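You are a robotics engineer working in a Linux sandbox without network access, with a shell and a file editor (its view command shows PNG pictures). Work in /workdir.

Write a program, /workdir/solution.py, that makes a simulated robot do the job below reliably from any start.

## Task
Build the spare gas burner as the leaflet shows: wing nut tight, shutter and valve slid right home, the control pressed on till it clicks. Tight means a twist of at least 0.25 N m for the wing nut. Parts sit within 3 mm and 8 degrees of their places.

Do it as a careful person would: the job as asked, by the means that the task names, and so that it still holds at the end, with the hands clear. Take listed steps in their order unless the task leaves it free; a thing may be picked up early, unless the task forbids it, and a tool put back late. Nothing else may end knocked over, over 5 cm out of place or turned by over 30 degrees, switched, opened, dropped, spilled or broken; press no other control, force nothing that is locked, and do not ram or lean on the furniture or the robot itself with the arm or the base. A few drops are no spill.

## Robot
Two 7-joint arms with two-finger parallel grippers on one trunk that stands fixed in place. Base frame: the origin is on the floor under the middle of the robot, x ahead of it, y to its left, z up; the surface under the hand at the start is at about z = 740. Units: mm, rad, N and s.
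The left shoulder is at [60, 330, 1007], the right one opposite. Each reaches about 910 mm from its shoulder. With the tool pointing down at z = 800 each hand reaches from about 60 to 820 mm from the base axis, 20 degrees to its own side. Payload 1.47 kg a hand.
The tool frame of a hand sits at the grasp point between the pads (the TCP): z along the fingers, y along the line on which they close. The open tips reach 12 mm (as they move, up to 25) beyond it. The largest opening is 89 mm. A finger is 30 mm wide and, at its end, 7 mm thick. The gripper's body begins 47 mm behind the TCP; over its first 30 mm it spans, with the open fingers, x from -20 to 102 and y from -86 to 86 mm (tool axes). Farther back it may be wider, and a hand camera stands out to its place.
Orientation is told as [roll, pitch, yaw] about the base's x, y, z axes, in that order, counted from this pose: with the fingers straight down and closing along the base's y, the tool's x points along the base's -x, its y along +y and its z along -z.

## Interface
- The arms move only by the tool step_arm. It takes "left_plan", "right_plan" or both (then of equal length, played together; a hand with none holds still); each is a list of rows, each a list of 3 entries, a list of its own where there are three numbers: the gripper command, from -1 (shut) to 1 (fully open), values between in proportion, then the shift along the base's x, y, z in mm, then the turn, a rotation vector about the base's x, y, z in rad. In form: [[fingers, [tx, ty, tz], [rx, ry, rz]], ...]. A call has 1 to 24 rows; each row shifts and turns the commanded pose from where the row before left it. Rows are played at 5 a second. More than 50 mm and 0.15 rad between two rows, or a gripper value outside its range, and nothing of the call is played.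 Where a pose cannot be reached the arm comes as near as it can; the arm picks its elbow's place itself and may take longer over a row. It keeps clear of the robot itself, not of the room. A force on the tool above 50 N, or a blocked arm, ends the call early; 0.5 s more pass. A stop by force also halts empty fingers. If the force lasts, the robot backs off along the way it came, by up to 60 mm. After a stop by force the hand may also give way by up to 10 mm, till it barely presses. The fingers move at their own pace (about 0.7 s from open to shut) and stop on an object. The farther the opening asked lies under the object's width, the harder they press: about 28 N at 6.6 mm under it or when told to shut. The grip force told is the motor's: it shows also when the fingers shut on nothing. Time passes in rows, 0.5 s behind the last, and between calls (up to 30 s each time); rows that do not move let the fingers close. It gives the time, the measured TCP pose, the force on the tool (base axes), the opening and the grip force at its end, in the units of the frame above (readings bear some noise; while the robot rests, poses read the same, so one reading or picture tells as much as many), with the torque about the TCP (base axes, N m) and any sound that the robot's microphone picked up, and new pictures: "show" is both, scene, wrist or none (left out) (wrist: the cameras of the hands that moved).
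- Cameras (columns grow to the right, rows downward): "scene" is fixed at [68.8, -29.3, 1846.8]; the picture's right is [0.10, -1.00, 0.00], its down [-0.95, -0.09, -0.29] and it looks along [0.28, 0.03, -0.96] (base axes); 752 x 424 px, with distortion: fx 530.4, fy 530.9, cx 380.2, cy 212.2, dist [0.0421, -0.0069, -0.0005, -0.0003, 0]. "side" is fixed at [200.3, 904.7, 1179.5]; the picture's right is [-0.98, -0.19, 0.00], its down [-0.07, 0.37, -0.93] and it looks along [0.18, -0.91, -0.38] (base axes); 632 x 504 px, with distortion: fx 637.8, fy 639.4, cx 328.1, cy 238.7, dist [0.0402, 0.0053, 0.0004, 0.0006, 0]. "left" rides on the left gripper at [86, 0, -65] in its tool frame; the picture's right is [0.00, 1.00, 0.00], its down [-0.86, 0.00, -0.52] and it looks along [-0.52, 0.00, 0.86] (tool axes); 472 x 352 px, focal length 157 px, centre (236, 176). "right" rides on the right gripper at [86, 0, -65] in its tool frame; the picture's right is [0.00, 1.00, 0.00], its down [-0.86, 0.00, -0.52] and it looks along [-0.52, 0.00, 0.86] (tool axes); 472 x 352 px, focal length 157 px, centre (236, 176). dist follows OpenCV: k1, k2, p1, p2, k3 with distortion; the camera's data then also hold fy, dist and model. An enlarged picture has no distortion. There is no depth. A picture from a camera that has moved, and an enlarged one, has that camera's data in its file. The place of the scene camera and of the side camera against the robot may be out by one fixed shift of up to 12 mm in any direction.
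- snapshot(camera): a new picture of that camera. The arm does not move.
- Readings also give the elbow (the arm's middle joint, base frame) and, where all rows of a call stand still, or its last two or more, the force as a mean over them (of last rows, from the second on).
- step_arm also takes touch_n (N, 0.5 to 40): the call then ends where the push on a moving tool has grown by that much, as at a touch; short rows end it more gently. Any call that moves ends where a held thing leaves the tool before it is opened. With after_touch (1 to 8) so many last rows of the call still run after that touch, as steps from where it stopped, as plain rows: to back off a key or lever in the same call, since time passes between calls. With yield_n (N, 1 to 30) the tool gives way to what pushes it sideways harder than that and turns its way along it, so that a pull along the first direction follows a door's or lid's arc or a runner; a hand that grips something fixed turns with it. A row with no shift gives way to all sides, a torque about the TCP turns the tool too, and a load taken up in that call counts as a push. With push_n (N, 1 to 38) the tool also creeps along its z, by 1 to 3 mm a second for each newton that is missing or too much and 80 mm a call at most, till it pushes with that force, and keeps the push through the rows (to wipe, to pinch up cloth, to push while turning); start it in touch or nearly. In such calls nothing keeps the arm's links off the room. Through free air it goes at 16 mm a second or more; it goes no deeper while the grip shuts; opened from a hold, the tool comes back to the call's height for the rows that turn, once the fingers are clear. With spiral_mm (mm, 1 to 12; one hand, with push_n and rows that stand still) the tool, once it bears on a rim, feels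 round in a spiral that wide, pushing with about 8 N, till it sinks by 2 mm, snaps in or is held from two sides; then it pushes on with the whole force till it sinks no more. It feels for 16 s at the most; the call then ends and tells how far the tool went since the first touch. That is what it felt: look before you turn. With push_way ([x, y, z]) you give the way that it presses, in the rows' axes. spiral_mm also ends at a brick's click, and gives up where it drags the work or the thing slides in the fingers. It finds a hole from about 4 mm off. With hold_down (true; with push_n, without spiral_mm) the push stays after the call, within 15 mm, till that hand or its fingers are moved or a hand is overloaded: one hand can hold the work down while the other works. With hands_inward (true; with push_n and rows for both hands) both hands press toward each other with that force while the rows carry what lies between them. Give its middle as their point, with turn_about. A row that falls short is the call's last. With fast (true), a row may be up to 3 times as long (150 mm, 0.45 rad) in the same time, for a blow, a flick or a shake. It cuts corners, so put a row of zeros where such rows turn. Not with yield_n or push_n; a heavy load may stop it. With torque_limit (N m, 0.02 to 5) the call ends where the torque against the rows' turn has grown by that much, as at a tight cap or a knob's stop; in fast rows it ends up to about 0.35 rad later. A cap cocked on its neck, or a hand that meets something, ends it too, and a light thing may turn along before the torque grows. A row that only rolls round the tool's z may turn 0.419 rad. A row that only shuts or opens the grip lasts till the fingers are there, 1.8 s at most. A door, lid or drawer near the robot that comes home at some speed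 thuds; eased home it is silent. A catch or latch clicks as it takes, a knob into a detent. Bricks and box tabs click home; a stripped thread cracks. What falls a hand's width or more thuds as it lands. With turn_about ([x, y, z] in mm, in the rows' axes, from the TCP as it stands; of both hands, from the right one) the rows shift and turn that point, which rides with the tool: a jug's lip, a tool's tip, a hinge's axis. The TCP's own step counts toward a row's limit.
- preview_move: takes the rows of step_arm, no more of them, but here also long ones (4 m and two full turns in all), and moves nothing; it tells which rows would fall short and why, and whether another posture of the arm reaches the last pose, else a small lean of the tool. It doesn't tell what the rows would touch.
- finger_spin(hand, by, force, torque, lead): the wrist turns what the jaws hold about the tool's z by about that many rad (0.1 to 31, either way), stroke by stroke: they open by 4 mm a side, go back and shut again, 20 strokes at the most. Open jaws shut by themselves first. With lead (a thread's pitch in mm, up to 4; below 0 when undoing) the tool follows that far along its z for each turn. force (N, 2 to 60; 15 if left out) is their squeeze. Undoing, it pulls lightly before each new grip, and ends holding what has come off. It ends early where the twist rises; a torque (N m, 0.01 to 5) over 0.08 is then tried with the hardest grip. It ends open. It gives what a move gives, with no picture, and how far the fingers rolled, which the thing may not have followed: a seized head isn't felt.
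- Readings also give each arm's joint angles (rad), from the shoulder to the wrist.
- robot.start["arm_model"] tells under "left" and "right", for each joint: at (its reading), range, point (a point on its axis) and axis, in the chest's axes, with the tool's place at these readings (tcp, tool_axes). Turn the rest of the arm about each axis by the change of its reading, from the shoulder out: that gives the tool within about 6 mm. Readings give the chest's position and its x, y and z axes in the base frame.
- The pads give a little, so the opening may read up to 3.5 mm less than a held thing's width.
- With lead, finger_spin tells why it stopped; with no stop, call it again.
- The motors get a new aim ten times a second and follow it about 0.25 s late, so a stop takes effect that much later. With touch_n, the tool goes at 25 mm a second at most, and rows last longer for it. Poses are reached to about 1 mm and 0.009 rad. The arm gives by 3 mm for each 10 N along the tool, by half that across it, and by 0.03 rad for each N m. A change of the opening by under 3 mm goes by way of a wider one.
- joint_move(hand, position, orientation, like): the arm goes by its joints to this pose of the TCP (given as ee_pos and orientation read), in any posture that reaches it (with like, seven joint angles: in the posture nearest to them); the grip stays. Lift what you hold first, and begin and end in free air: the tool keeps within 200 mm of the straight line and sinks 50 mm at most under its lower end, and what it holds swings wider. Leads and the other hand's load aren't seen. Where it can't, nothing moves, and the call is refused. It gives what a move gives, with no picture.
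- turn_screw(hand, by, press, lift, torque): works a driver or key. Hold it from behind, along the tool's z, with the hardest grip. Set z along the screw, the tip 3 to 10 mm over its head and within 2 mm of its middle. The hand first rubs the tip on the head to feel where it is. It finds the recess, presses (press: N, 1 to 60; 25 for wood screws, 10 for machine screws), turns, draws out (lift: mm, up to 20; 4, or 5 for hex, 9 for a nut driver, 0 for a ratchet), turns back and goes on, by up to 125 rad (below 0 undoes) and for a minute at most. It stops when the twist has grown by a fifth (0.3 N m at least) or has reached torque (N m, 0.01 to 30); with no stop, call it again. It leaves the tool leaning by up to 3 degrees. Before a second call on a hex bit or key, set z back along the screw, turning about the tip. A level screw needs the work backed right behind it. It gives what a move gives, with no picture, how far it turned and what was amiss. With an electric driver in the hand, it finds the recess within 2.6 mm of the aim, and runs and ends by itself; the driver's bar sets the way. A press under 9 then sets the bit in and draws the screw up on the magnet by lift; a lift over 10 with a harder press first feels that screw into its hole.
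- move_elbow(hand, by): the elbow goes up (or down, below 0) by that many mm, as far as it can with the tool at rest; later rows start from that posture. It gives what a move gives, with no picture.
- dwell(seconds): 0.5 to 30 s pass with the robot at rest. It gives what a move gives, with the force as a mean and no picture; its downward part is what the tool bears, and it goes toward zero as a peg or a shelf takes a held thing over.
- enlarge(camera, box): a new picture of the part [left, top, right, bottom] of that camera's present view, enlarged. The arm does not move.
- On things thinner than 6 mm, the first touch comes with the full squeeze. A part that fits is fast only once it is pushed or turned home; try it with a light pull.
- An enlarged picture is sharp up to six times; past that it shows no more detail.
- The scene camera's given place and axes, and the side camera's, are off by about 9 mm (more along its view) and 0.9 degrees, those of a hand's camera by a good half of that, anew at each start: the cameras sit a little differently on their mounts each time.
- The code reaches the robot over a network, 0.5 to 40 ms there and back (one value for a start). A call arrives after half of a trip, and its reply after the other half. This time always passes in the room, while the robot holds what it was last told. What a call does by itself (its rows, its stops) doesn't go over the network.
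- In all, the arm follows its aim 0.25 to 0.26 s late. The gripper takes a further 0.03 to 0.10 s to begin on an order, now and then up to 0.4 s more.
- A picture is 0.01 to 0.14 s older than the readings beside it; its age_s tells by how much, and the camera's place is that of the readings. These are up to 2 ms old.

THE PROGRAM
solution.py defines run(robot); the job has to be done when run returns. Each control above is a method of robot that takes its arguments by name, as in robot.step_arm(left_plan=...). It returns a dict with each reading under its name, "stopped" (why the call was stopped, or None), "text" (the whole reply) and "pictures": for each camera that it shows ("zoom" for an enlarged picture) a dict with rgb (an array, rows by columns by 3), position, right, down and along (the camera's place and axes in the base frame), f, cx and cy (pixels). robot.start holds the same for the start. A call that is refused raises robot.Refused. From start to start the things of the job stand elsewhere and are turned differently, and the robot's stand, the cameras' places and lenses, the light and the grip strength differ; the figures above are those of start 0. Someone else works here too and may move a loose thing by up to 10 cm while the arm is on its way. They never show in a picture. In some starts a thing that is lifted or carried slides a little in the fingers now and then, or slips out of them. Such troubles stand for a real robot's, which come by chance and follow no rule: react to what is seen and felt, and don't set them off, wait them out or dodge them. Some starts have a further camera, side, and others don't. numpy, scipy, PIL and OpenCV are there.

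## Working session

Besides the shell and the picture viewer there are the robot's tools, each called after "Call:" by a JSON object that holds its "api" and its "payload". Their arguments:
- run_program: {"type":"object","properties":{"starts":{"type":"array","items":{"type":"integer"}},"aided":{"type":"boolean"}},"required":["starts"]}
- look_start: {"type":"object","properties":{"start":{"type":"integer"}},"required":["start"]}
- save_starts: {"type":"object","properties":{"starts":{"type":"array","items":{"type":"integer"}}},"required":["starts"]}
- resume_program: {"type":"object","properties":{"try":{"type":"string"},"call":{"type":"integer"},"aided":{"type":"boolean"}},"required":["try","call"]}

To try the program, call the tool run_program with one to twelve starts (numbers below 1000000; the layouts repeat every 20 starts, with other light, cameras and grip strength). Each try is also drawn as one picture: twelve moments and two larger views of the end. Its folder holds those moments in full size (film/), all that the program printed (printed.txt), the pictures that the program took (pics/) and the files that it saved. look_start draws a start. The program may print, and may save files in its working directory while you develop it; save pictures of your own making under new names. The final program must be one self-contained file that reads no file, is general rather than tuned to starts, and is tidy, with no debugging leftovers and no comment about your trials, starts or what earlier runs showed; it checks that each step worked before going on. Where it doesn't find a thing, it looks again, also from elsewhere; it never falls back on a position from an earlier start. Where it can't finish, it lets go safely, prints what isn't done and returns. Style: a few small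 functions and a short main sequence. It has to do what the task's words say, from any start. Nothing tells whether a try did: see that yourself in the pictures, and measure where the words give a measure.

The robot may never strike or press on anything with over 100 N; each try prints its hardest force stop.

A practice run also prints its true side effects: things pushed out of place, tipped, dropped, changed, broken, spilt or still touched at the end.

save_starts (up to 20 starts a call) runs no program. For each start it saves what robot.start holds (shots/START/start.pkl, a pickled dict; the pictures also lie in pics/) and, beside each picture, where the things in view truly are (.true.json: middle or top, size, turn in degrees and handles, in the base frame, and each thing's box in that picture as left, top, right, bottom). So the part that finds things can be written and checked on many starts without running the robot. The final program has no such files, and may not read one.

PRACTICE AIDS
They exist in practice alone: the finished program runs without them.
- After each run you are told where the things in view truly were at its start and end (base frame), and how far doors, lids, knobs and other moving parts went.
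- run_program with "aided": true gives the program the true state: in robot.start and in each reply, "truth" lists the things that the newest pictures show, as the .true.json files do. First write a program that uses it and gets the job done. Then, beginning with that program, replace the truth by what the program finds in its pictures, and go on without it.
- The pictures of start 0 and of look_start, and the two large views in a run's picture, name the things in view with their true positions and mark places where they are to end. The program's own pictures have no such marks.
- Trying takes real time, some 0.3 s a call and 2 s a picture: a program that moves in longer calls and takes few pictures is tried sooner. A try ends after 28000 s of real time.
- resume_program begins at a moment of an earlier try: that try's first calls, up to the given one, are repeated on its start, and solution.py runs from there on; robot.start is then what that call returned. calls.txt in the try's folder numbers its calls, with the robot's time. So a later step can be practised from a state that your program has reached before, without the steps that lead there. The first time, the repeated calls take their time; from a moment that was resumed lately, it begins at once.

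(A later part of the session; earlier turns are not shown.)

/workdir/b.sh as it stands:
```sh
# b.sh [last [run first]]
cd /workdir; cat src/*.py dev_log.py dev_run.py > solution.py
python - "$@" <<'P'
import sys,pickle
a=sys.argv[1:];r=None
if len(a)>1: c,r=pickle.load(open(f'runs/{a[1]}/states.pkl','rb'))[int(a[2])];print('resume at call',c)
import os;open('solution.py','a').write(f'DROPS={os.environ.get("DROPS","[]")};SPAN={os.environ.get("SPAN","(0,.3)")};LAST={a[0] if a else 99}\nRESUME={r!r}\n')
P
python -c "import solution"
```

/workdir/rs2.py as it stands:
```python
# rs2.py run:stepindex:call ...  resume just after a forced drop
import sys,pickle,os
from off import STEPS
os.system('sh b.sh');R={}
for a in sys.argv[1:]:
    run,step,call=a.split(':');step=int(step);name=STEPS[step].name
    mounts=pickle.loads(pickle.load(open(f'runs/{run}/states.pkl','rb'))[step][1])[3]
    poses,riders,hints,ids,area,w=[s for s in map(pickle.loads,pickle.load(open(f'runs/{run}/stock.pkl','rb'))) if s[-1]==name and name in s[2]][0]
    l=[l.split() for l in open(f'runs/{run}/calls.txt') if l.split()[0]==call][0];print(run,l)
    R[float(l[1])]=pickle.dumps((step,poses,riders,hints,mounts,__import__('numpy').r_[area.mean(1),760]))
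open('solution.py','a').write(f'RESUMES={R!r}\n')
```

```bash
cd /workdir && cat src/g_job.py src/h_main.py
```

```text
# ---------------------------------------------------------------- the work

ATTEMPTS = 12
TIGHT = 0.42
COCKED = 0.15
SURVEYS = [(0, 0), (110, 60), (-90, -60)]
WINGS = grasps((0, 0, 11.8), 3.8, [0])[0]
ON_STUD = np.array([0.02, 0.02, 3, 1e-4, 1e-4, 0.5])
IN_FINGERS = np.array([2.0, 1.0, 2.0, 0.05, 0.1, 0.05])
SLIDES = np.array([STILL] + [sign * row for row in np.diag([2.5, 2, 2.5, 0, 0.06, 0])[[0, 1, 2, 4]] for sign in (1, -1)])


def headroom(body, things, floor):
    """How far these points must rise to be well above the floor and above the things near them."""
    near = cdist(body[:, :2], things[:, :2]) < 35
    return max(np.max(np.where(near, things[:, 2], floor).max(1, initial=floor) + 20 - body[:, 2]), 0)


class Fitter:
    """Works with both arms, one at a time."""

    def __init__(self, robot):
        readings = dict(robot.start)
        self.arms = [Arm(robot, readings, name) for name in ("left", "right")]
        self.scene, self.troubles, self.plan = Scene(), (Setback, robot.Refused), None

    def travel(self, arm, goal, load=None, opening=None):
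        """Takes the hand over what is in the way to the goal; a load has room to sag in the fingers."""
        body = hand_corners(round(arm.opening))
        if load:
            points = carry(inverse(arm.pose) @ self.scene.poses[load], kind(load).shape.points[::8])
            body = np.r_[body, points, points + (0, 0, max(5 - points[np.abs(points[:, 0]) < 15, 2].min(initial=5), 0))]
        things, path = self.scene.obstacles(load), arm.path(arm.pose, goal)
        heights = [pose[2, 3] + headroom(carry(pose, body), things, BENCH + (10 if load else 130)) for pose in path]
        heights = maximum_filter1d(heights, 3)
        heights = np.minimum(np.maximum.accumulate(heights), np.maximum.accumulate(heights[::-1])[::-1])
        path = [arm.within_reach(shift(z=height - pose[2, 3]) @ pose) for height, pose in zip(heights, path)]
        arm.move(path[0])
        arm.move(*path[1:], opening=opening)
        if not load and (arm.wound or apart(arm.pose, path[-1]) > 12):
            arm.swing(path[-1])
        if apart(arm.pose, path[-1]) > 12:
            note("SHORT", step_between(arm.pose, path[-1]), arm.stretch(path[-1]), arm.twist(path[-1]), arm.readings[arm.name + "_joint angles"])
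            raise Setback(f"the {arm.name} arm did not get where it was sent")
        arm.move(goal, touch_n=8)

    def park(self, arm):
        if apart(arm.pose, arm.home) > 30:
            with contextlib.suppress(Setback):
                self.travel(arm, arm.home)
            arm.swing(arm.home)

    def go(self, arm, goal, load=None, opening=None):
        """Travels to the goal, once the other arm is out of the way."""
        self.park(self.arms[arm is self.arms[0]])
        self.travel(arm, goal, load, opening)

    def look_around(self, ahead=0, aside=0):
        """Pictures of the whole bench."""
        views = []
        for arm, y in itertools.product(self.arms, (410, 190, -30)):
            pose = shift(470 + ahead, (y + aside) * arm.side, BENCH + 285 - max(ahead, 0) / 2)
            self.go(arm, arm.within_reach(pose @ turn(z=arm.side * PI / 2) @ DOWN), opening=OPEN)
            views.append(arm.panorama())
        return views

    def look_from_all_sides(self, arm, middle, points):
        """Four pictures of the points, with the hand turning over their middle."""
        above, views = shift(*middle[:2], BENCH + 190), []
        for twist, aside in ((0.8, 60), (2.3, -10), (3.8, 60), (5.3, -10))[::1 if arm.twist(arm.pose) < PI else -1]:
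            pose = above @ turn(z=arm.bearing(above @ DOWN) + arm.side * twist) @ shift(aside) @ DOWN
            while gap(pose, OPEN, self.scene.obstacles(None)) < 15 and pose[0, 3] > 300:
                pose = shift(-15, 0, 3) @ pose
            self.go(arm, arm.within_reach(pose), opening=OPEN)
            views.append(arm.look(points))
        return views

    def calibrated(self, arm):
        """Learns from the stand how the camera sits on the hand. Tells whether the pictures then agree."""
        scene = self.scene
        views = self.look_from_all_sides(arm, carry(scene.poses["stand"], (25, 0, 0)), scene.corners("stand"))
        scene.poses["stand"], score = calibrate(arm, views, kind("stand").shape, scene.poses["stand"])
        note("camera", arm.name, float(score), step_between(np.eye(4), arm.mount))
        return score > SEEN

    def get_ready(self):
        """Finds the stand, calibrates the cameras on it, and finds all else."""
        for arm in self.arms:
            arm.swing(arm.home)
        for offset in SURVEYS:
            with contextlib.suppress(*self.troubles):
                views = self.look_around(*offset)
                self.scene.forget("stand")
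                self.scene.locate("stand", views, least=0.15)
                if "stand" in self.scene.poses and all(map(self.calibrated, self.arms[::-1])):
                    return self.scene.take_stock(views)
            for arm in self.arms:
                arm.mount = np.eye(4)
        raise Defeat("the stand is not to be seen")

    def look_closely(self, name, spot):
        """Seeks the part anew round that spot, however it may lie."""
        arm, area = self.arms[int(spot[1] < 0)], np.add.outer(spot[:2], (-135, 135))
        box = list(itertools.product(*area, [BENCH + 10]))
        self.scene.take_stock(self.look_from_all_sides(arm, spot, box), area, name)

    def find(self, name, spot=None, survey=False):
        """Looks round the spot, if one is given, and then all over the bench, till the part and the stand are known."""
        scene = self.scene
        if spot is not None:
            self.look_closely(name, spot)
        for offset in SURVEYS:
            if survey or not {name, "stand"} <= set(scene.poses):
                lost, survey = name not in scene.poses, False
                scene.take_stock(self.look_around(*offset))
                if lost and name in scene.poses and name in scene.hints:
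                    self.look_closely(name, scene.middle(name))
        for thing in {name, "stand"} - set(scene.poses):
            raise Defeat(f"the {thing} is not to be seen")

    def approach(self, step, failed):
        """Brings a hand over the part and sees from there that it lies as thought. Gives the plan for it."""
        scene, name = self.scene, step.name
        for _ in range(3):
            plan = arm, grasp, origin, _ = self.plan = make_plan(scene, self.arms, step, failed)
            scene.poses[name] = origin.seat
            self.go(arm, arm.within_reach(origin.seat @ grasp.tool @ shift(z=-65)), opening=grasp.opening)
            if scene.refit(name, [arm.look(scene.corners(name))], LOOK_ALIKES.get(name, [STILL])[:2], spread=4) < SEEN:
                break
            if apart(origin.seat, scene.poses[name]) < 6:
                return plan._replace(origin=origin._replace(seat=scene.poses[name]))
        raise Setback("it is not where it was seen before")

    def grip(self, plan):
        """Closes the fingers on the part."""
        arm, grasp, origin, _ = plan
        tool = origin.seat @ grasp.tool
        tool = shift(z=max(BENCH + 1 - carry(tool, hand_corners(grasp.width))[:, 2].min(), 0)) @ tool
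        between = carry(inverse(grasp.tool), kind(origin.name).shape.points)
        back = tip_reach(grasp.width) + 6 - between[length(between[:, :2]) < 50, 2].min()
        arm.move(tool @ shift(z=-back), touch_n=6)
        arm.settle(tool @ shift(z=-back))
        if arm.slide((back - 2) * tool[:3, 2], 6):
            raise Setback("the fingers met something")
        arm.settle(tool)
        arm.play([STILL], 0)
        note("grip", arm.opening, arm.force, arm.readings[arm.name + "_joint angles"], arm.twist(arm.pose) - PI)
        if abs(arm.opening - grasp.width - 0.3) > 2.4:
            arm.play([STILL], grasp.opening)
            raise Setback("the fingers did not close on it as they should")
        arm.held = inverse(tool) @ origin.seat

    def regard(self, arm, name, way=None):
        """Sees how the part sits in the fingers now. A push leaves it as it was, or slides it along that way."""
        def tried(view, guesses, freedom, favour=0.0):
            pose, score = scene.fitted(name, [view], guesses, slack=freedom * IN_FINGERS, frame=arm.pose @ shift(z=15))
            return pose, score + favour

        scene = self.scene
        scene.poses[name] = arm.load
        view = arm.look(scene.corners(name))
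        if way is None:
            fits = [tried(view, SLIDES, 1)]
        else:
            along = np.r_[0.06 + np.abs(way @ arm.pose[:3, :3]), 1, 1, 1]
            fits = [tried(view, [STILL], 0.01, 0.15), tried(view, along * SLIDES, along)]
        if max(score for _, score in fits) < 0.66:
            sags = [np.r_[-depth * arm.pose[2, :3], 0, 0, 0] for depth in range(5, 50, 4)]
            view = arm.look(np.r_[scene.corners(name), scene.corners(name) - (0, 0, 40)])
            fits.append(tried(view, [*4 * SLIDES, *8 * SLIDES, *sags], 4, -0.1))
        scene.poses[name] = best(fits + [(scene.poses[name], 0.45)])[0]
        arm.held = inverse(arm.pose) @ scene.poses[name]

    def bring(self, arm, origin, goal):
        """Lifts the part and carries it to where its way in begins."""
        scene, name = self.scene, goal.name
        arm.move(shift(z=origin.route[0][2] + 6) @ arm.pose, touch_n=15)
        scene.poses[name] = arm.load
        entry = shift(*goal.route[0]) @ goal.seat
        self.go(arm, scene.frame(goal.base) @ shift(z=12) @ entry @ inverse(arm.held), name)
        note("carried", arm.opening, arm.force, arm.readings[arm.name + "_joint angles"], arm.twist(arm.pose) - PI)
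        self.regard(arm, name)
        if goal.base and scene.refit(goal.base, [arm.look(scene.corners(goal.base))], tolerance=0.9) < GLIMPSED:
            raise Setback(f"the {goal.base} is not where it was")
        arm.settle(scene.frame(goal.base) @ entry, arm.held)

    def feed(self, arm, place, goal, way):
        """Slides the held part along the way to the goal. Where it catches, it is tried round where it got farthest."""
        across, centre, least, misses = unit(np.cross(way, (1, 0.1, 0.1))), np.zeros(3), np.inf, 0
        left = step_between(arm.load, goal)[:3]
        for attempt in range(20):
            short = max(left @ way, 0) + 2 * (attempt > 0)
            aside = centre + 0.6 * np.sqrt(misses) * turn(*2.4 * attempt * way)[:3, :3] @ across
            arm.settle(shift(*aside - short * way) @ goal, arm.held)
            arm.slide(way * (short + 3 + place.push / 3), place.push)
            note("after", step_between(arm.load, goal), arm.force, bool(arm.readings["stopped"]))
            self.regard(arm, place.name, way)
            left, misses = step_between(arm.load, goal)[:3], misses + 1
            if left @ way < place.short:
                return
            if arm.load[:3, 2] @ goal[:3, 2] < np.cos(COCKED):
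                break
            if left @ way < least - 0.8:
                centre, least, misses = way * (left @ way) - left, left @ way, 1
        arm.slide(-way * max(length(place.route[-1]) - left @ way, 3), 15)
        raise Setback("it does not go in")

    def put_in(self, arm, place, offsets):
        """Feeds the part from each of these offsets to the next, and then to its seat."""
        poses = [self.scene.frame(place.base) @ shift(*offset) @ place.seat for offset in (*offsets, (0, 0, 0))]
        for start, goal in itertools.pairwise(poses):
            way = unit(goal[:3, 3] - start[:3, 3])
            if place.name == "valve" and abs(way[2]) < 0.5:
                goal = shift(z=arm.load[2, 3] + 0.9 - goal[2, 3]) @ goal
            self.feed(arm, place, goal, way)

    def take_wings(self, arm, height):
        """Pinches the wings of the nut on the stud, with the wrist wound back. Gives the nut's height."""
        scene = self.scene
        nut = scene.poses["wing nut"] = spun_like(scene.poses["stand"] @ shift(z=height), scene.poses["wing nut"])
        tool = min((nut @ spin @ WINGS.tool for spin in TWO_WAYS), key=lambda t: abs(3.05 + arm.side - arm.twist(t)))
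        arm.play([STILL], 52)
        arm.spin(arm.side * (arm.twist(tool) - arm.twist(arm.pose)), 0.4)
        guesses = [(0, 0, 0, 0, 0, angle) for angle in (0, 0.3, -0.3)]
        if scene.refit("wing nut", [arm.look(scene.corners("wing nut"))], guesses, slack=ON_STUD) < SEEN:
            raise Setback("it is not on the stud")
        arm.settle(scene.poses["wing nut"] @ inverse(nut) @ tool)
        arm.play([STILL], 0)
        return scene.poses["wing nut"][2, 3] - BENCH

    def screw(self, arm):
        """Runs the nut down by half turns, then tightens it while the wrist measures the twist."""
        height = self.scene.poses["wing nut"][2, 3] - BENCH
        for _ in range(30):
            arm.held = inverse(arm.pose) @ self.scene.poses["wing nut"]
            room = arm.twist(arm.pose) - 0.45 if arm.side > 0 else 2 * PI - 0.6 - arm.twist(arm.pose)
            stop = arm.spin(-min(room, PI), torque_limit=0.15, **({"push_n": 3} if height > 112 else {}))
            note("stroke", round(room, 2), height, arm.force, arm.torque, arm.opening)
            twists = [0, 0]
            while stop and len(twists) < 16 and np.mean(twists[-2:]) < TIGHT:
                arm.play([(0, 0, 0, 0, 0, -0.05), STILL, STILL])
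                twists.append(arm.torque)
            note("tighten", twists[2:])
            self.scene.poses["wing nut"] = arm.load
            if np.mean(twists[-2:]) >= TIGHT:
                return print(f"wing nut: tightened with {twists[-1]:.2f} N m")
            height = self.take_wings(arm, height - 0.5)
        raise Setback("it does not get tight")

    def press(self, arm, place):
        """Presses the control down till it clicks."""
        for force in (18, 24):
            for _ in range(10):
                arm.play([(0, 0, -1, 0, 0, 0), (0, 0, -1, 0, 0, 0), STILL, STILL])
                note("press", arm.force, arm.load[:3, 3])
                if any(sound in arm.readings["text"] for sound in ("snap", "click")):
                    return print("control: heard it click")
                if arm.force[2] > force:
                    break
            self.regard(arm, place.name)
            away, angle = self.scene.offset(place)
            if away[2] < 1 and angle < 0.1:
                return
        arm.slide((0, 0, 8), 40)
        raise Setback("it does not click")

    def fasten(self, arm, step):
        if step.name == "wing nut":
            self.screw(arm)
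        if step.name == "control":
            self.press(arm, step)
            arm.lean(np.array([0, 0, 1.0]), -4)
        if step.name in ("shutter", "valve", "control"):
            arm.lean(-self.scene.poses["stand"][:3, 0], 3)
            note("leant", arm.force)

    def release(self, plan, place):
        """Lets go, backs off, and sees where the part has come to rest."""
        arm, scene, name = plan.arm, self.scene, place.name
        arm.play([STILL], plan.grasp.opening)
        views = [arm.look(scene.corners(name))]
        arm.move(arm.within_reach(arm.pose @ shift(z=-60)), touch_n=6)
        if place.base:
            scene.refit(place.base, [arm.look(scene.corners(place.base))], tolerance=0.9)
        views.append(arm.look(scene.corners(name)))
        pose, score = best(scene.fitted(name, views, slack=slack) for slack in (PINNED, LOOSE))
        if score < SEEN:
            raise Setback("it did not stay where it was put")
        scene.poses[name] = pose
        if place.base:
            scene.attach(name, place.base)

    def move_part(self, step, plan):
        """Takes the part to the plan's goal; where that fails, it is set down again where it was."""
        scene, (arm, _, origin, goal) = self.scene, plan
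        started = scene.started(step)
        self.grip(plan)
        scene.riders.pop(step.name, None)
        scene.hints[step.name] = [origin.seat, scene.frame(goal.base) @ goal.seat]
        try:
            if not started:
                self.bring(arm, origin, goal)
            self.put_in(arm, goal, goal.route[-1:] if started else goal.route)
            if goal.base == "stand":
                self.fasten(arm, step)
        except self.troubles as trouble:
            note("TROUBLE", trouble)
            scene.poses[step.name] = arm.load
            if arm.holding and not ("stand" in scene.poses and scene.started(step)):
                self.regard(arm, step.name)
                self.bring(arm, origin, origin)
                self.put_in(arm, origin, origin.route)
            raise
        self.release(plan, goal)

    def let_go(self):
        for arm in self.arms:
            if arm.asked == 0:
                with contextlib.suppress(*self.troubles):
                    arm.play([STILL], arm.opening + 14)
                    arm.move(arm.pose @ shift(z=-30), touch_n=8)

    def mount(self, step):
        """Tries till the part is seen in its place; after a setback it is sought anew."""
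        scene, name = self.scene, step.name
        fastened, failed, spot = False, [], None
        for attempt in range(ATTEMPTS):
            self.plan = before = None
            try:
                self.find(name, spot, attempt % 3 == 2)
                before, spot = scene.middle(name), None
                if not (fastened and scene.seated(step)):
                    plan, fastened = self.approach(step, failed), False
                    self.move_part(step, plan)
                    fastened = plan.goal.base == "stand"
                if fastened and not scene.seated(step):
                    raise Setback("it does not seem to sit right")
                if fastened:
                    return scene.attach(name, "stand")
            except self.troubles as trouble:
                print(f"{name}: {trouble}")
                note("SETBACK", name, trouble)
                failed += [self.plan] if self.plan else []
                spot = None if before is None else scene.likely_spot(name, before)
                self.let_go()
        raise Defeat(f"the {name} could not be put in")

    def finish(self):
        """Lets go and takes both hands clear of the work."""
        self.let_go()
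        for arm in self.arms:
            with contextlib.suppress(*self.troubles):
                self.park(arm)


def run(robot):
    fitter, left = Fitter(robot), list(STEPS)
    try:
        fitter.get_ready()
        while left:
            fitter.mount(left[0])
            left.pop(0)
    except (Defeat, *fitter.troubles) as trouble:
        print(f"Stopped: {trouble}.")
    finally:
        fitter.finish()
        print(f"Not done: {', '.join(step.name for step in left)}." if left else "The burner is built.")
```

```bash
cd /workdir && python rs2.py 031_start40:5:658 031_start41:2:160 031_start43:3:334 031_start47:5:519 031_start49:3:243 031_start52:5:535 031_start57:5:597; cat t_k.py; wc -l o3.txt; cat n.sh; awk -F'|' '{split($2,a," "); if (a[2]>=0.55) print}' o3.txt | cut -c1-140
```

```text
031_start40 ['658', '913.0', 's', 'step_arm']
031_start41 ['160', '249.5', 's', 'step_arm']
031_start43 ['334', '492.3', 's', 'step_arm']
031_start47 ['519', '694.0', 's', 'step_arm']
031_start49 ['243', '390.4', 's', 'step_arm']
031_start52 ['535', '735.8', 's', 'step_arm']
031_start57 ['597', '852.9', 's', 'step_arm']
# phantom check of the raised search
from off import *
import off
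for run in sys.argv[1:]:
    d='runs/'+run;done=set()
    for s in pickle.load(open(d+'/stock.pkl','rb')):
        poses,riders,hints,ids,area,wanted=pickle.loads(s)
        if wanted in hints and wanted not in done:
            done.add(wanted);V,_=load(d,ids);sc=Scene();sc.poses,sc.riders,sc.hints=poses,riders,hints;V=[V[i] for i in ids];out=[]
            off.note=lambda *a:a[0]=='locate' and out.append('%.2f %.2f %s %s'%(a[2],a[3],a[4].round(),a[5].round(1)))
            if wanted in sc.poses: sc.hints.setdefault(wanted,[]).append(sc.poses[wanted]);sc.forget(wanted)
            sc.locate(wanted,V,area);sc.hints[wanted]=[];sc.locate(wanted,V,area,SURE,True)
            print(run[:3],run[-3:],ids[0],wanted,' | '.join(out),flush=True)
59 o3.txt
# n.sh run from to
grep -v "      err\|stop: stopped in row.*\(as much as was asked\|amount asked\)\|fit stand\|unsettled" runs/$1/notes.txt | awk "/$2/{f=1} f; /$3/{if(f)exit}" | cut -d' ' -f1,3- | sed 's/  */ /g' | cut -c1-${4:-130}
022 141 79 shutter 0.83 0.62 [480. -68. 750.] [ 0.2 -0.1  1. ] | 0.85 0.57 [477. -63. 749.] [-0.3  0.1 -1. ]
022 141 120 control 0.96 0.78 [ 532. -202.  749.] [0. 0. 1.] | 0.91 0.77 [ 532. -202.  749.] [ 0. -0.  1.]
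022 141 175 pot support 3 0.83 0.79 [569. 223. 749.] [-0. -1. -0.] | 0.76 0.55 [538. 237. 773.] [-0.9  0.1  0.5]
022 143 247 control 0.96 0.92 [ 378. -201.  750.] [-0. -0.  1.] | 0.89 0.92 [ 378. -201.  750.] [-0.  0.  1.]
022 143 304 pot support 3 0.86 0.81 [412. 265. 747.] [0. 1. 0.] | 0.70 0.81 [412. 265. 747.] [0. 1. 0.]
022 145 223 control 0.96 0.87 [ 304. -219.  751.] [-0. -0.  1.] | 0.89 0.87 [ 304. -219.  751.] [-0.  0.  1.]
022 148 123 shutter 0.87 0.79 [ 410. -112.  750.] [0.  0.1 1. ] | 0.74 0.79 [ 410. -112.  750.] [-0.  0.  1.]
022 148 148 control 0.95 0.90 [ 313. -235.  750.] [-0. -0.  1.] | 0.90 0.90 [ 313. -235.  750.] [-0. -0.  1.]
022 148 160 pot support 1 0.86 0.80 [429. 224. 746.] [0. 1. 0.] | 0.76 0.56 [440. 207. 745.] [ 0. -1.  0.]
022 148 268 pot support 3 0.66 0.81 [422. 354. 753.] [-0.  -1.  -0.2] | 0.68 0.81 [422. 354. 753.] [-0.  -1.  -0.2]
022 152 130 control 0.97 0.82 [ 306. -362.  751.] [-0. -0.  1.] | 0.91 0.81 [ 306. -362.  751.] [0. 0. 1.]
022 156 46 wing nut 0.85 0.56 [391. -46. 750.] [-0. -0.  1.] | 0.72 0.57 [391. -46. 750.] [-0. -0.  1.]
022 156 114 control 0.86 0.87 [512. -92. 749.] [-0.1 -0.  -1. ] | 0.87 0.86 [512. -92. 749.] [-0.1 -0.1 -1. ]
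022 156 214 pot support 3 0.60 0.42 [426. 325. 743.] [-0.   1.   0.1] | 0.68 0.77 [372. 379. 755.] [-0.  -1.  -0.2]
022 157 203 control 0.94 0.83 [ 437. -309.  751.] [-0. -0.  1.] | 0.88 0.83 [ 437. -309.  751.] [-0. -0.  1.]
022 157 355 pot support 3 0.87 0.83 [461. 224. 747.] [-0. -1. -0.] | 0.71 0.83 [461. 224. 747.] [-0. -1. -0.]
```

Call:
{"api": "resume_program", "payload": {"try": "031_start43", "call": 334, "aided": true}}

```text
start 43: the program ran to its end; ended at 1378 s after 586 calls; force stops 0; side effects: none; picture: runs/038_start43/film.png
truly, at the start (base frame, mm): burner stand middle [572.0, -30.0, 798.0], turned -83.0 degrees; drip pan middle [398.0, -365.0, 747.0], turned -86.0 degrees; burner casting middle [391.0, 97.0, 760.0], turned -89.0 degrees; flame ring middle [576.0, -269.0, 749.0], turned 3.0 degrees; burner cap middle [568.0, -403.0, 747.0], turned 82.0 degrees; wind shield middle [614.0, 371.0, 770.0], turned 29.0 degrees; gas valve middle [430.0, -159.0, 769.0], turned -80.0 degrees; air shutter middle [367.0, -43.0, 761.0], turned 9.0 degrees; pot support middle [433.0, 403.0, 793.0], turned 163.0 degrees; pot support middle [420.0, 361.0, 793.0], turned 163.0 degrees; pot support middle [408.0, 319.0, 793.0], turned 163.0 degrees; pot support middle [395.0, 277.0, 793.0], turned 163.0 degrees; wing nut middle [444.0, -256.0, 749.0], turned -167.0 degrees; gas control middle [369.0, -203.0, 749.0], turned -107.0 degrees; shutter rest middle [367.0, -43.0, 745.0], turned -81.0 degrees; support holder middle [406.0, 343.0, 760.0], turned -107.0 degrees
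truly, at the end (base frame, mm): burner stand middle [577.0, -32.0, 798.0], turned -81.0 degrees; drip pan middle [570.0, 18.0, 787.0], turned -113.0 degrees; burner casting middle [576.0, -29.0, 803.0], turned -81.0 degrees; flame ring middle [569.0, 18.0, 825.0], turned 41.0 degrees; burner cap middle [450.0, -107.0, 747.0], turned -11.0 degrees; wind shield middle [614.0, 371.0, 770.0], turned 29.0 degrees; gas valve middle [438.0, -180.0, 769.0], turned -78.0 degrees; air shutter middle [366.0, -61.0, 762.0], turned 4.0 degrees; pot support middle [433.0, 403.0, 793.0], turned 163.0 degrees; pot support middle [420.0, 361.0, 793.0], turned 163.0 degrees; pot support middle [408.0, 319.0, 793.0], turned 163.0 degrees; pot support middle [395.0, 277.0, 793.0], turned 163.0 degrees; wing nut middle [444.0, -256.0, 749.0], turned -167.0 degrees; gas control middle [369.0, -203.0, 749.0], turned -107.0 degrees; support holder middle [406.0, 343.0, 760.0], turned -107.0 degrees
cap: the fingers met something
cap: the fingers met something
cap: the fingers met something
cap: the fingers met something
cap: the fingers met something
cap: the fingers met something
cap: the fingers met something
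cap: the fingers met something
cap: the fingers met something
cap: the fingers met something
cap: the fingers met something
cap: the right hand met something
FAILED the cap could not be put in
calls 586 real 582 cpu 149
```

```bash
cd /workdir && grep -v "      err\|fit stand\|unsettled" runs/038_start43/notes.txt | cut -c1-170 | head -50
```

```text
18 513.3   fit wing nut [2, 1] 0.49 [444.4 -255.8 740.0] moved [-0.3 0.1 -0.0 | 0.0 0.0 -0.2]
18 513.3 locate cap 0.76 0.85 [447.8 -106.6 745.8] [-0.0 0.0 -1.0] 0 False
18 513.3 plan cap left 0 60.00 0.21 0.00 stand
18 513.3 plan cap right 2 10.74 1.91 12.03 None
24 536.7   fit cap [4] 0.90 [448.3 -106.8 752.5] moved [0.7 -0.2 -0.0 | 0.0 0.0 11.8]
31 545.1    stop: stopped in row 13 (right hand): the force on the tool changed by as much as was asked; the commanded pose now 
31 545.1 SETBACK cap the fingers met something
48 568.7   fit shutter rest [6, 5] 0.29 [357.4 -35.0 740.0] moved [0.6 2.7 0.0 | 0.0 -0.0 0.4]
48 568.7   fit valve [7, 5] 0.31 [428.5 -165.1 740.0] moved [-2.1 -4.8 0.0 | -0.0 -0.0 8.7]
48 568.7   fit control [7, 6] 0.76 [369.1 -203.8 740.0] moved [0.1 0.6 -0.0 | -0.0 0.0 -3.4]
48 568.7 locate cap 0.85 0.89 [448.8 -106.5 745.6] [0.0 0.0 -1.0] 5 False
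48 568.7 locate shutter rest 0.69 0.59 [358.0 -47.0 758.8] [0.0 -0.0 1.0] 5 False
48 568.7 locate valve 0.74 0.66 [426.9 -167.5 769.5] [-0.0 -0.0 1.0] 5 False
48 568.7 plan cap left 0 60.00 0.21 0.00 stand
48 568.7 plan cap right 2 18.60 2.60 12.06 None
54 603.8   fit cap [9] 0.95 [449.0 -106.5 752.3] moved [-0.1 0.0 0.0 | -0.0 -0.0 2.2]
57 609.3    stop: stopped in row 13 (right hand): the force on the tool changed by as much as was asked; the commanded pose now 
57 609.3 SETBACK cap the fingers met something
73 630.7   fit control [12, 11] 0.73 [368.8 -204.3 740.0] moved [-0.3 -0.5 -0.0 | -0.0 0.0 -7.6]
73 630.7   fit shutter rest [11, 10] 0.63 [360.0 -47.8 740.0] moved [2.0 -0.8 0.0 | -0.0 -0.0 0.5]
73 630.7   fit valve [12, 10] 0.61 [428.7 -169.8 740.0] moved [1.5 -1.6 0.0 | 0.0 0.0 -1.9]
73 630.7 locate cap 0.87 0.88 [448.8 -106.3 745.8] [0.0 0.0 -1.0] 10 False
130 682.7   fit leaflet [16, 19, 15, 18, 14] 0.77 [750.6 11.8 740.6] moved [-0.1 0.8 0.0 | 0.0 -0.0 -0.0]
130 682.7 notch 0 0.82 0.70 -0.61
130 682.7   fit wind shield [15, 14, 16] 0.65 [614.3 371.9 740.0] moved [-0.2 -0.5 0.0 | 0.0 0.0 -0.0]
130 682.7   fit holder [15, 14, 16] 0.49 [387.8 348.2 740.0] moved [-0.0 -0.7 0.0 | -0.0 0.0 0.0]
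130 682.7   fit control [18, 19] 0.74 [369.2 -203.8 740.0] moved [0.3 0.5 0.0 | -0.0 0.0 -27.8]
130 682.7   fit wing nut [18, 19] 0.47 [444.9 -255.7 740.0] moved [0.5 0.1 0.0 | -0.0 0.0 0.2]
130 682.7   fit shutter rest [19, 16] 0.62 [359.8 -47.8 740.0] moved [-0.3 -0.0 0.0 | 0.0 -0.0 -0.7]
130 682.7   fit valve [19, 18] 0.56 [429.0 -170.1 740.0] moved [0.3 -0.3 0.0 | 0.0 -0.0 -0.2]
130 682.7   fit cap [19, 16] 0.69 [448.7 -106.7 752.5] moved [-0.4 -0.3 0.0 | 0.0 -0.0 -15.7]
130 682.7 plan cap left 0 60.00 0.21 0.00 stand
130 682.7 plan cap right 2 19.34 3.30 12.06 None
136 701.2   fit cap [20] 0.96 [449.0 -106.7 752.5] moved [0.3 0.0 0.0 | -0.0 -0.0 1.4]
140 706.9    stop: stopped in row 10 (right hand): the force on the tool changed by as much as was asked; the commanded pose now 
140 706.9 SETBACK cap the fingers met something
156 728.1   fit control [23, 22] 0.71 [369.1 -204.1 740.0] moved [-0.0 -0.4 0.0 | -0.0 -0.0 -9.4]
156 728.1   fit shutter rest [22, 21] 0.60 [360.0 -47.6 740.0] moved [0.2 0.2 0.0 | 0.0 0.0 0.5]
156 728.1   fit valve [23, 21] 0.60 [429.1 -169.9 740.0] moved [0.0 0.2 0.0 | 0.0 0.0 0.1]
156 728.1 locate cap 0.89 0.89 [448.9 -106.5 745.9] [0.0 0.0 -1.0] 21 False
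156 728.1 plan cap left 0 60.00 0.21 0.00 stand
156 728.1 plan cap right 2 20.01 4.00 12.06 None
162 755.1   fit cap [25] 0.96 [449.0 -106.7 752.6] moved [-0.3 -0.1 0.0 | -0.0 -0.0 -0.2]
170 764.0    stop: stopped in row 12 (right hand): the force on the tool changed by as much as was asked; the commanded pose now 
170 764.0 SETBACK cap the fingers met something
186 785.3   fit control [28, 27] 0.70 [368.9 -203.9 740.0] moved [-0.2 0.2 0.0 | -0.0 0.0 -5.0]
186 785.3   fit shutter rest [27, 26] 0.61 [359.9 -47.4 740.0] moved [-0.1 0.2 0.0 | 0.0 -0.0 0.1]
186 785.3   fit valve [28, 26] 0.60 [428.8 -169.8 740.0] moved [-0.2 0.1 0.0 | 0.0 0.0 0.4]
186 785.3 locate cap 0.89 0.89 [448.6 -106.4 746.1] [0.1 0.0 -1.0] 26 False
186 785.3 plan cap left 0 60.00 0.21 0.00 stand
```

View /workdir/runs/038_start43/film.png

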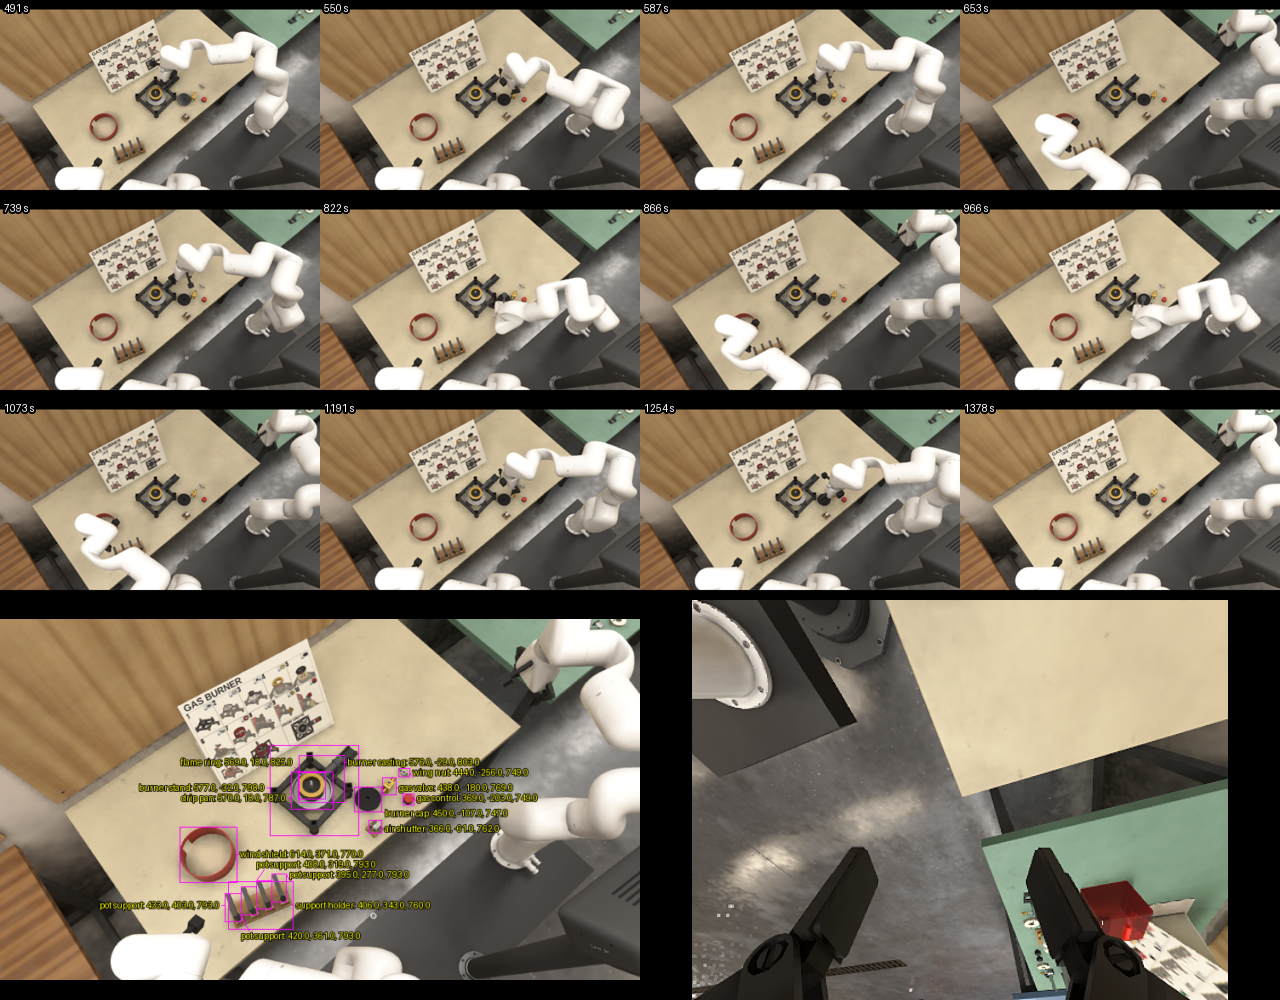

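Call:
{"api": "resume_program", "payload": {"try": "031_start40", "call": 658, "aided": true}}

```text
start 40: the program ran to its end; ended at 1889 s after 542 calls; force stops 0; side effects: none; picture: runs/039_start40/film.png
truly, at the start (base frame, mm): burner stand middle [488.0, 68.0, 798.0], turned -97.0 degrees; drip pan middle [333.0, -416.0, 747.0], turned 153.0 degrees; burner casting middle [298.0, 102.0, 760.0], turned -90.0 degrees; flame ring middle [521.0, -183.0, 749.0], turned 145.0 degrees; burner cap middle [516.0, -307.0, 747.0], turned -3.0 degrees; wind shield middle [462.0, 398.0, 770.0], turned 168.0 degrees; gas valve middle [311.0, -124.0, 769.0], turned -59.0 degrees; air shutter middle [307.0, -47.0, 761.0], turned -16.0 degrees; pot support middle [312.0, 394.0, 793.0], turned 174.0 degrees; pot support middle [307.0, 350.0, 793.0], turned 174.0 degrees; pot support middle [302.0, 306.0, 793.0], turned 174.0 degrees; pot support middle [297.0, 262.0, 793.0], turned 174.0 degrees; wing nut middle [375.0, -119.0, 749.0], turned -12.0 degrees; gas control middle [265.0, -294.0, 749.0], turned 161.0 degrees; shutter rest middle [307.0, -47.0, 745.0], turned -106.0 degrees; support holder middle [296.0, 329.0, 760.0], turned -96.0 degrees
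truly, at the end (base frame, mm): burner stand middle [488.0, 68.0, 798.0], turned -97.0 degrees; drip pan middle [495.0, 119.0, 787.0], turned 175.0 degrees; burner casting middle [488.0, 70.0, 803.0], turned -97.0 degrees; flame ring middle [494.0, 119.0, 824.0], turned -153.0 degrees; burner cap middle [494.0, 119.0, 840.0], turned 158.0 degrees; wind shield middle [536.0, 404.0, 770.0], turned 106.0 degrees; gas valve middle [311.0, -124.0, 769.0], turned -59.0 degrees; air shutter middle [307.0, -47.0, 761.0], turned -16.0 degrees; pot support middle [312.0, 394.0, 793.0], turned 174.0 degrees; pot support middle [307.0, 350.0, 793.0], turned 174.0 degrees; pot support middle [302.0, 306.0, 793.0], turned 174.0 degrees; pot support middle [297.0, 262.0, 793.0], turned 174.0 degrees; wing nut middle [494.0, 119.0, 856.0], turned 25.0 degrees; gas control middle [265.0, -294.0, 749.0], turned 161.0 degrees; support holder middle [296.0, 329.0, 760.0], turned -96.0 degrees
wind shield: the fingers met something
wind shield: the fingers met something
wind shield: the fingers met something
wind shield: the fingers met something
wind shield: the fingers met something
wind shield: the fingers met something
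wind shield: the fingers met something
wind shield: the fingers met something
wind shield: the fingers met something
wind shield: the fingers met something
wind shield: the fingers met something
wind shield: the fingers met something
FAILED the wind shield could not be put in
calls 542 real 925 cpu 473
```

Call:
{"api": "resume_program", "payload": {"try": "031_start41", "call": 160, "aided": true}}

```text
start 41: the program ran to its end; ended at 376 s after 79 calls; force stops 0; side effects: none; picture: runs/040_start41/film.png
truly, at the start (base frame, mm): burner stand middle [623.0, -32.0, 798.0], turned -87.0 degrees; drip pan middle [492.0, -460.0, 747.0], turned -73.0 degrees; burner casting middle [425.0, 7.0, 760.0], turned -90.0 degrees; flame ring middle [606.0, -239.0, 749.0], turned 0.0 degrees; burner cap middle [647.0, -459.0, 747.0], turned -143.0 degrees; wind shield middle [739.0, 269.0, 770.0], turned -35.0 degrees; gas valve middle [468.0, -219.0, 769.0], turned 60.0 degrees; air shutter middle [454.0, -139.0, 761.0], turned 6.0 degrees; pot support middle [469.0, 315.0, 793.0], turned -166.0 degrees; pot support middle [480.0, 272.0, 793.0], turned -166.0 degrees; pot support middle [491.0, 230.0, 793.0], turned -166.0 degrees; pot support middle [502.0, 187.0, 793.0], turned -166.0 degrees; wing nut middle [672.0, -362.0, 749.0], turned -158.0 degrees; gas control middle [412.0, -295.0, 749.0], turned -65.0 degrees; support holder middle [477.0, 249.0, 760.0], turned -76.0 degrees; shutter rest middle [454.0, -139.0, 745.0], turned -84.0 degrees
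truly, at the end (base frame, mm): burner stand middle [623.0, -32.0, 798.0], turned -87.0 degrees; drip pan middle [620.0, 18.0, 787.0], turned -72.0 degrees; burner casting middle [623.0, -30.0, 803.0], turned -87.0 degrees; flame ring middle [621.0, 19.0, 825.0], turned -2.0 degrees; burner cap middle [647.0, -459.0, 747.0], turned -143.0 degrees; wind shield middle [739.0, 269.0, 770.0], turned -35.0 degrees; gas valve middle [468.0, -219.0, 769.0], turned 60.0 degrees; air shutter middle [454.0, -139.0, 761.0], turned 6.0 degrees; pot support middle [469.0, 315.0, 793.0], turned -166.0 degrees; pot support middle [480.0, 272.0, 793.0], turned -166.0 degrees; pot support middle [491.0, 230.0, 793.0], turned -166.0 degrees; pot support middle [502.0, 187.0, 793.0], turned -166.0 degrees; wing nut middle [672.0, -362.0, 749.0], turned -158.0 degrees; gas control middle [412.0, -295.0, 749.0], turned -65.0 degrees; support holder middle [477.0, 249.0, 760.0], turned -76.0 degrees
calls 79 real 111 cpu 36
```

Call:
{"api": "resume_program", "payload": {"try": "031_start47", "call": 519, "aided": true}}

```text
start 47: the program ran to its end; ended at 823 s after 77 calls; force stops 0; side effects: none; picture: runs/041_start47/film.png
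truly, at the start (base frame, mm): burner stand middle [553.0, -89.0, 798.0], turned -86.0 degrees; drip pan middle [418.0, -505.0, 747.0], turned -81.0 degrees; burner casting middle [339.0, 58.0, 760.0], turned 62.0 degrees; flame ring middle [648.0, -367.0, 749.0], turned -161.0 degrees; burner cap middle [525.0, -341.0, 747.0], turned 123.0 degrees; wind shield middle [556.0, 303.0, 770.0], turned -112.0 degrees; gas valve middle [406.0, -210.0, 769.0], turned 77.0 degrees; air shutter middle [336.0, -168.0, 761.0], turned -22.0 degrees; pot support middle [382.0, 331.0, 793.0], turned 173.0 degrees; pot support middle [377.0, 287.0, 793.0], turned 173.0 degrees; pot support middle [372.0, 244.0, 793.0], turned 173.0 degrees; pot support middle [367.0, 200.0, 793.0], turned 173.0 degrees; wing nut middle [397.0, -356.0, 749.0], turned -102.0 degrees; gas control middle [400.0, -281.0, 749.0], turned -33.0 degrees; shutter rest middle [336.0, -168.0, 745.0], turned -112.0 degrees; support holder middle [366.0, 267.0, 760.0], turned -97.0 degrees
truly, at the end (base frame, mm): burner stand middle [553.0, -89.0, 798.0], turned -86.0 degrees; drip pan middle [548.0, -39.0, 787.0], turned -69.0 degrees; burner casting middle [552.0, -86.0, 803.0], turned -85.0 degrees; flame ring middle [548.0, -37.0, 824.0], turned -57.0 degrees; burner cap middle [549.0, -38.0, 840.0], turned -146.0 degrees; wind shield middle [550.0, -39.0, 810.0], turned -86.0 degrees; gas valve middle [406.0, -210.0, 769.0], turned 77.0 degrees; air shutter middle [336.0, -168.0, 761.0], turned -22.0 degrees; pot support middle [382.0, 331.0, 793.0], turned 173.0 degrees; pot support middle [377.0, 287.0, 793.0], turned 173.0 degrees; pot support middle [372.0, 244.0, 793.0], turned 173.0 degrees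; pot support middle [367.0, 200.0, 793.0], turned 173.0 degrees; wing nut middle [549.0, -38.0, 856.0], turned -111.0 degrees; gas control middle [400.0, -281.0, 749.0], turned -33.0 degrees; support holder middle [366.0, 267.0, 760.0], turned -97.0 degrees
calls 77 real 95 cpu 21
```

Call:
{"api": "resume_program", "payload": {"try": "031_start49", "call": 243, "aided": true}}

```text
start 49: the program ran to its end; ended at 513 s after 88 calls; force stops 0; side effects: none; picture: runs/042_start49/film.png
truly, at the start (base frame, mm): burner stand middle [503.0, 31.0, 798.0], turned -86.0 degrees; drip pan middle [337.0, -300.0, 747.0], turned 72.0 degrees; burner casting middle [260.0, 170.0, 760.0], turned -106.0 degrees; flame ring middle [508.0, -182.0, 749.0], turned -84.0 degrees; burner cap middle [533.0, -303.0, 747.0], turned 75.0 degrees; wind shield middle [576.0, 328.0, 770.0], turned -19.0 degrees; gas valve middle [295.0, -91.0, 769.0], turned 38.0 degrees; air shutter middle [289.0, 39.0, 761.0], turned -2.0 degrees; pot support middle [291.0, 437.0, 793.0], turned -159.0 degrees; pot support middle [306.0, 396.0, 793.0], turned -159.0 degrees; pot support middle [322.0, 354.0, 793.0], turned -159.0 degrees; pot support middle [338.0, 313.0, 793.0], turned -159.0 degrees; wing nut middle [346.0, -173.0, 749.0], turned -81.0 degrees; gas control middle [278.0, -180.0, 749.0], turned -25.0 degrees; shutter rest middle [289.0, 39.0, 745.0], turned -92.0 degrees; leaflet middle [743.0, -2.0, 873.0], turned -87.0 degrees
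truly, at the end (base frame, mm): burner stand middle [503.0, 31.0, 798.0], turned -86.0 degrees; drip pan middle [500.0, 82.0, 787.0], turned 76.0 degrees; burner casting middle [503.0, 34.0, 803.0], turned -86.0 degrees; flame ring middle [499.0, 82.0, 825.0], turned -34.0 degrees; burner cap middle [500.0, 82.0, 840.0], turned 5.0 degrees; wind shield middle [576.0, 328.0, 770.0], turned -19.0 degrees; gas valve middle [295.0, -91.0, 769.0], turned 38.0 degrees; air shutter middle [289.0, 39.0, 761.0], turned -2.0 degrees; pot support middle [291.0, 437.0, 793.0], turned -159.0 degrees; pot support middle [306.0, 396.0, 793.0], turned -159.0 degrees; pot support middle [322.0, 354.0, 793.0], turned -159.0 degrees; pot support middle [338.0, 313.0, 793.0], turned -159.0 degrees; wing nut middle [346.0, -173.0, 749.0], turned -81.0 degrees; gas control middle [278.0, -180.0, 749.0], turned -25.0 degrees; support holder middle [306.0, 372.0, 760.0], turned -69.0 degrees
calls 88 real 88 cpu 13
```

Call:
{"api": "resume_program", "payload": {"try": "031_start52", "call": 535, "aided": true}}

```text
start 52: the program ran to its end; ended at 854 s after 73 calls; force stops 0; side effects: none; picture: runs/043_start52/film.png
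truly, at the start (base frame, mm): burner stand middle [508.0, -53.0, 798.0], turned -85.0 degrees; drip pan middle [336.0, -483.0, 747.0], turned -94.0 degrees; burner casting middle [317.0, -26.0, 760.0], turned -84.0 degrees; flame ring middle [476.0, -308.0, 749.0], turned -124.0 degrees; burner cap middle [550.0, -529.0, 747.0], turned -147.0 degrees; wind shield middle [490.0, 280.0, 770.0], turned 69.0 degrees; gas valve middle [333.0, -282.0, 769.0], turned -86.0 degrees; air shutter middle [325.0, -163.0, 761.0], turned -12.0 degrees; pot support middle [332.0, 246.0, 793.0], turned 171.0 degrees; pot support middle [325.0, 202.0, 793.0], turned 171.0 degrees; pot support middle [318.0, 159.0, 793.0], turned 171.0 degrees; pot support middle [311.0, 115.0, 793.0], turned 171.0 degrees; wing nut middle [394.0, -329.0, 749.0], turned 85.0 degrees; gas control middle [289.0, -361.0, 749.0], turned -63.0 degrees; support holder middle [313.0, 182.0, 760.0], turned -99.0 degrees; leaflet middle [757.0, -2.0, 873.0], turned -93.0 degrees
truly, at the end (base frame, mm): burner stand middle [508.0, -53.0, 798.0], turned -85.0 degrees; drip pan middle [503.0, -2.0, 787.0], turned -25.0 degrees; burner casting middle [508.0, -51.0, 803.0], turned -85.0 degrees; flame ring middle [503.0, -3.0, 824.0], turned -44.0 degrees; burner cap middle [504.0, -3.0, 840.0], turned -107.0 degrees; wind shield middle [504.0, -3.0, 810.0], turned -85.0 degrees; gas valve middle [332.0, -287.0, 769.0], turned -78.0 degrees; air shutter middle [304.0, -153.0, 762.0], turned 152.0 degrees; pot support middle [332.0, 246.0, 793.0], turned 171.0 degrees; pot support middle [325.0, 202.0, 793.0], turned 171.0 degrees; pot support middle [318.0, 159.0, 793.0], turned 171.0 degrees; pot support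 middle [311.0, 115.0, 793.0], turned 171.0 degrees; wing nut middle [503.0, -2.0, 856.0], turned 59.0 degrees; gas control middle [289.0, -361.0, 749.0], turned -63.0 degrees
calls 73 real 112 cpu 49
```

Call:
{"api": "resume_program", "payload": {"try": "031_start57", "call": 597, "aided": true}}

```text
start 57: the program ran to its end; ended at 956 s after 48 calls; force stops 0; side effects: none; picture: runs/044_start57/film.png
truly, at the start (base frame, mm): burner stand middle [543.0, 12.0, 798.0], turned -83.0 degrees; drip pan middle [416.0, -484.0, 747.0], turned -13.0 degrees; burner casting middle [329.0, 136.0, 760.0], turned -92.0 degrees; flame ring middle [665.0, -260.0, 749.0], turned 172.0 degrees; burner cap middle [588.0, -447.0, 747.0], turned 18.0 degrees; wind shield middle [574.0, 297.0, 770.0], turned -45.0 degrees; gas valve middle [511.0, -200.0, 769.0], turned -102.0 degrees; air shutter middle [396.0, -134.0, 761.0], turned 0.0 degrees; pot support middle [361.0, 395.0, 793.0], turned -170.0 degrees; pot support middle [368.0, 352.0, 793.0], turned -170.0 degrees; pot support middle [375.0, 308.0, 793.0], turned -170.0 degrees; pot support middle [383.0, 265.0, 793.0], turned -170.0 degrees; wing nut middle [584.0, -234.0, 749.0], turned 85.0 degrees; gas control middle [416.0, -348.0, 749.0], turned -2.0 degrees; shutter rest middle [396.0, -134.0, 745.0], turned -90.0 degrees; support holder middle [363.0, 329.0, 760.0], turned -80.0 degrees
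truly, at the end (base frame, mm): burner stand middle [543.0, 12.0, 798.0], turned -83.0 degrees; drip pan middle [536.0, 63.0, 787.0], turned 118.0 degrees; burner casting middle [543.0, 14.0, 803.0], turned -83.0 degrees; flame ring middle [536.0, 62.0, 824.0], turned -64.0 degrees; burner cap middle [537.0, 62.0, 840.0], turned 138.0 degrees; wind shield middle [537.0, 62.0, 810.0], turned -83.0 degrees; gas valve middle [508.0, -202.0, 769.0], turned -101.0 degrees; air shutter middle [396.0, -134.0, 761.0], turned 0.0 degrees; pot support middle [361.0, 395.0, 793.0], turned -170.0 degrees; pot support middle [368.0, 352.0, 793.0], turned -170.0 degrees; pot support middle [375.0, 308.0, 793.0], turned -170.0 degrees; pot support middle [383.0, 265.0, 793.0], turned -170.0 degrees; wing nut middle [536.0, 62.0, 856.0], turned -126.0 degrees; gas control middle [416.0, -348.0, 749.0], turned -2.0 degrees; support holder middle [363.0, 329.0, 760.0], turned -80.0 degrees
calls 48 real 578 cpu 58
```

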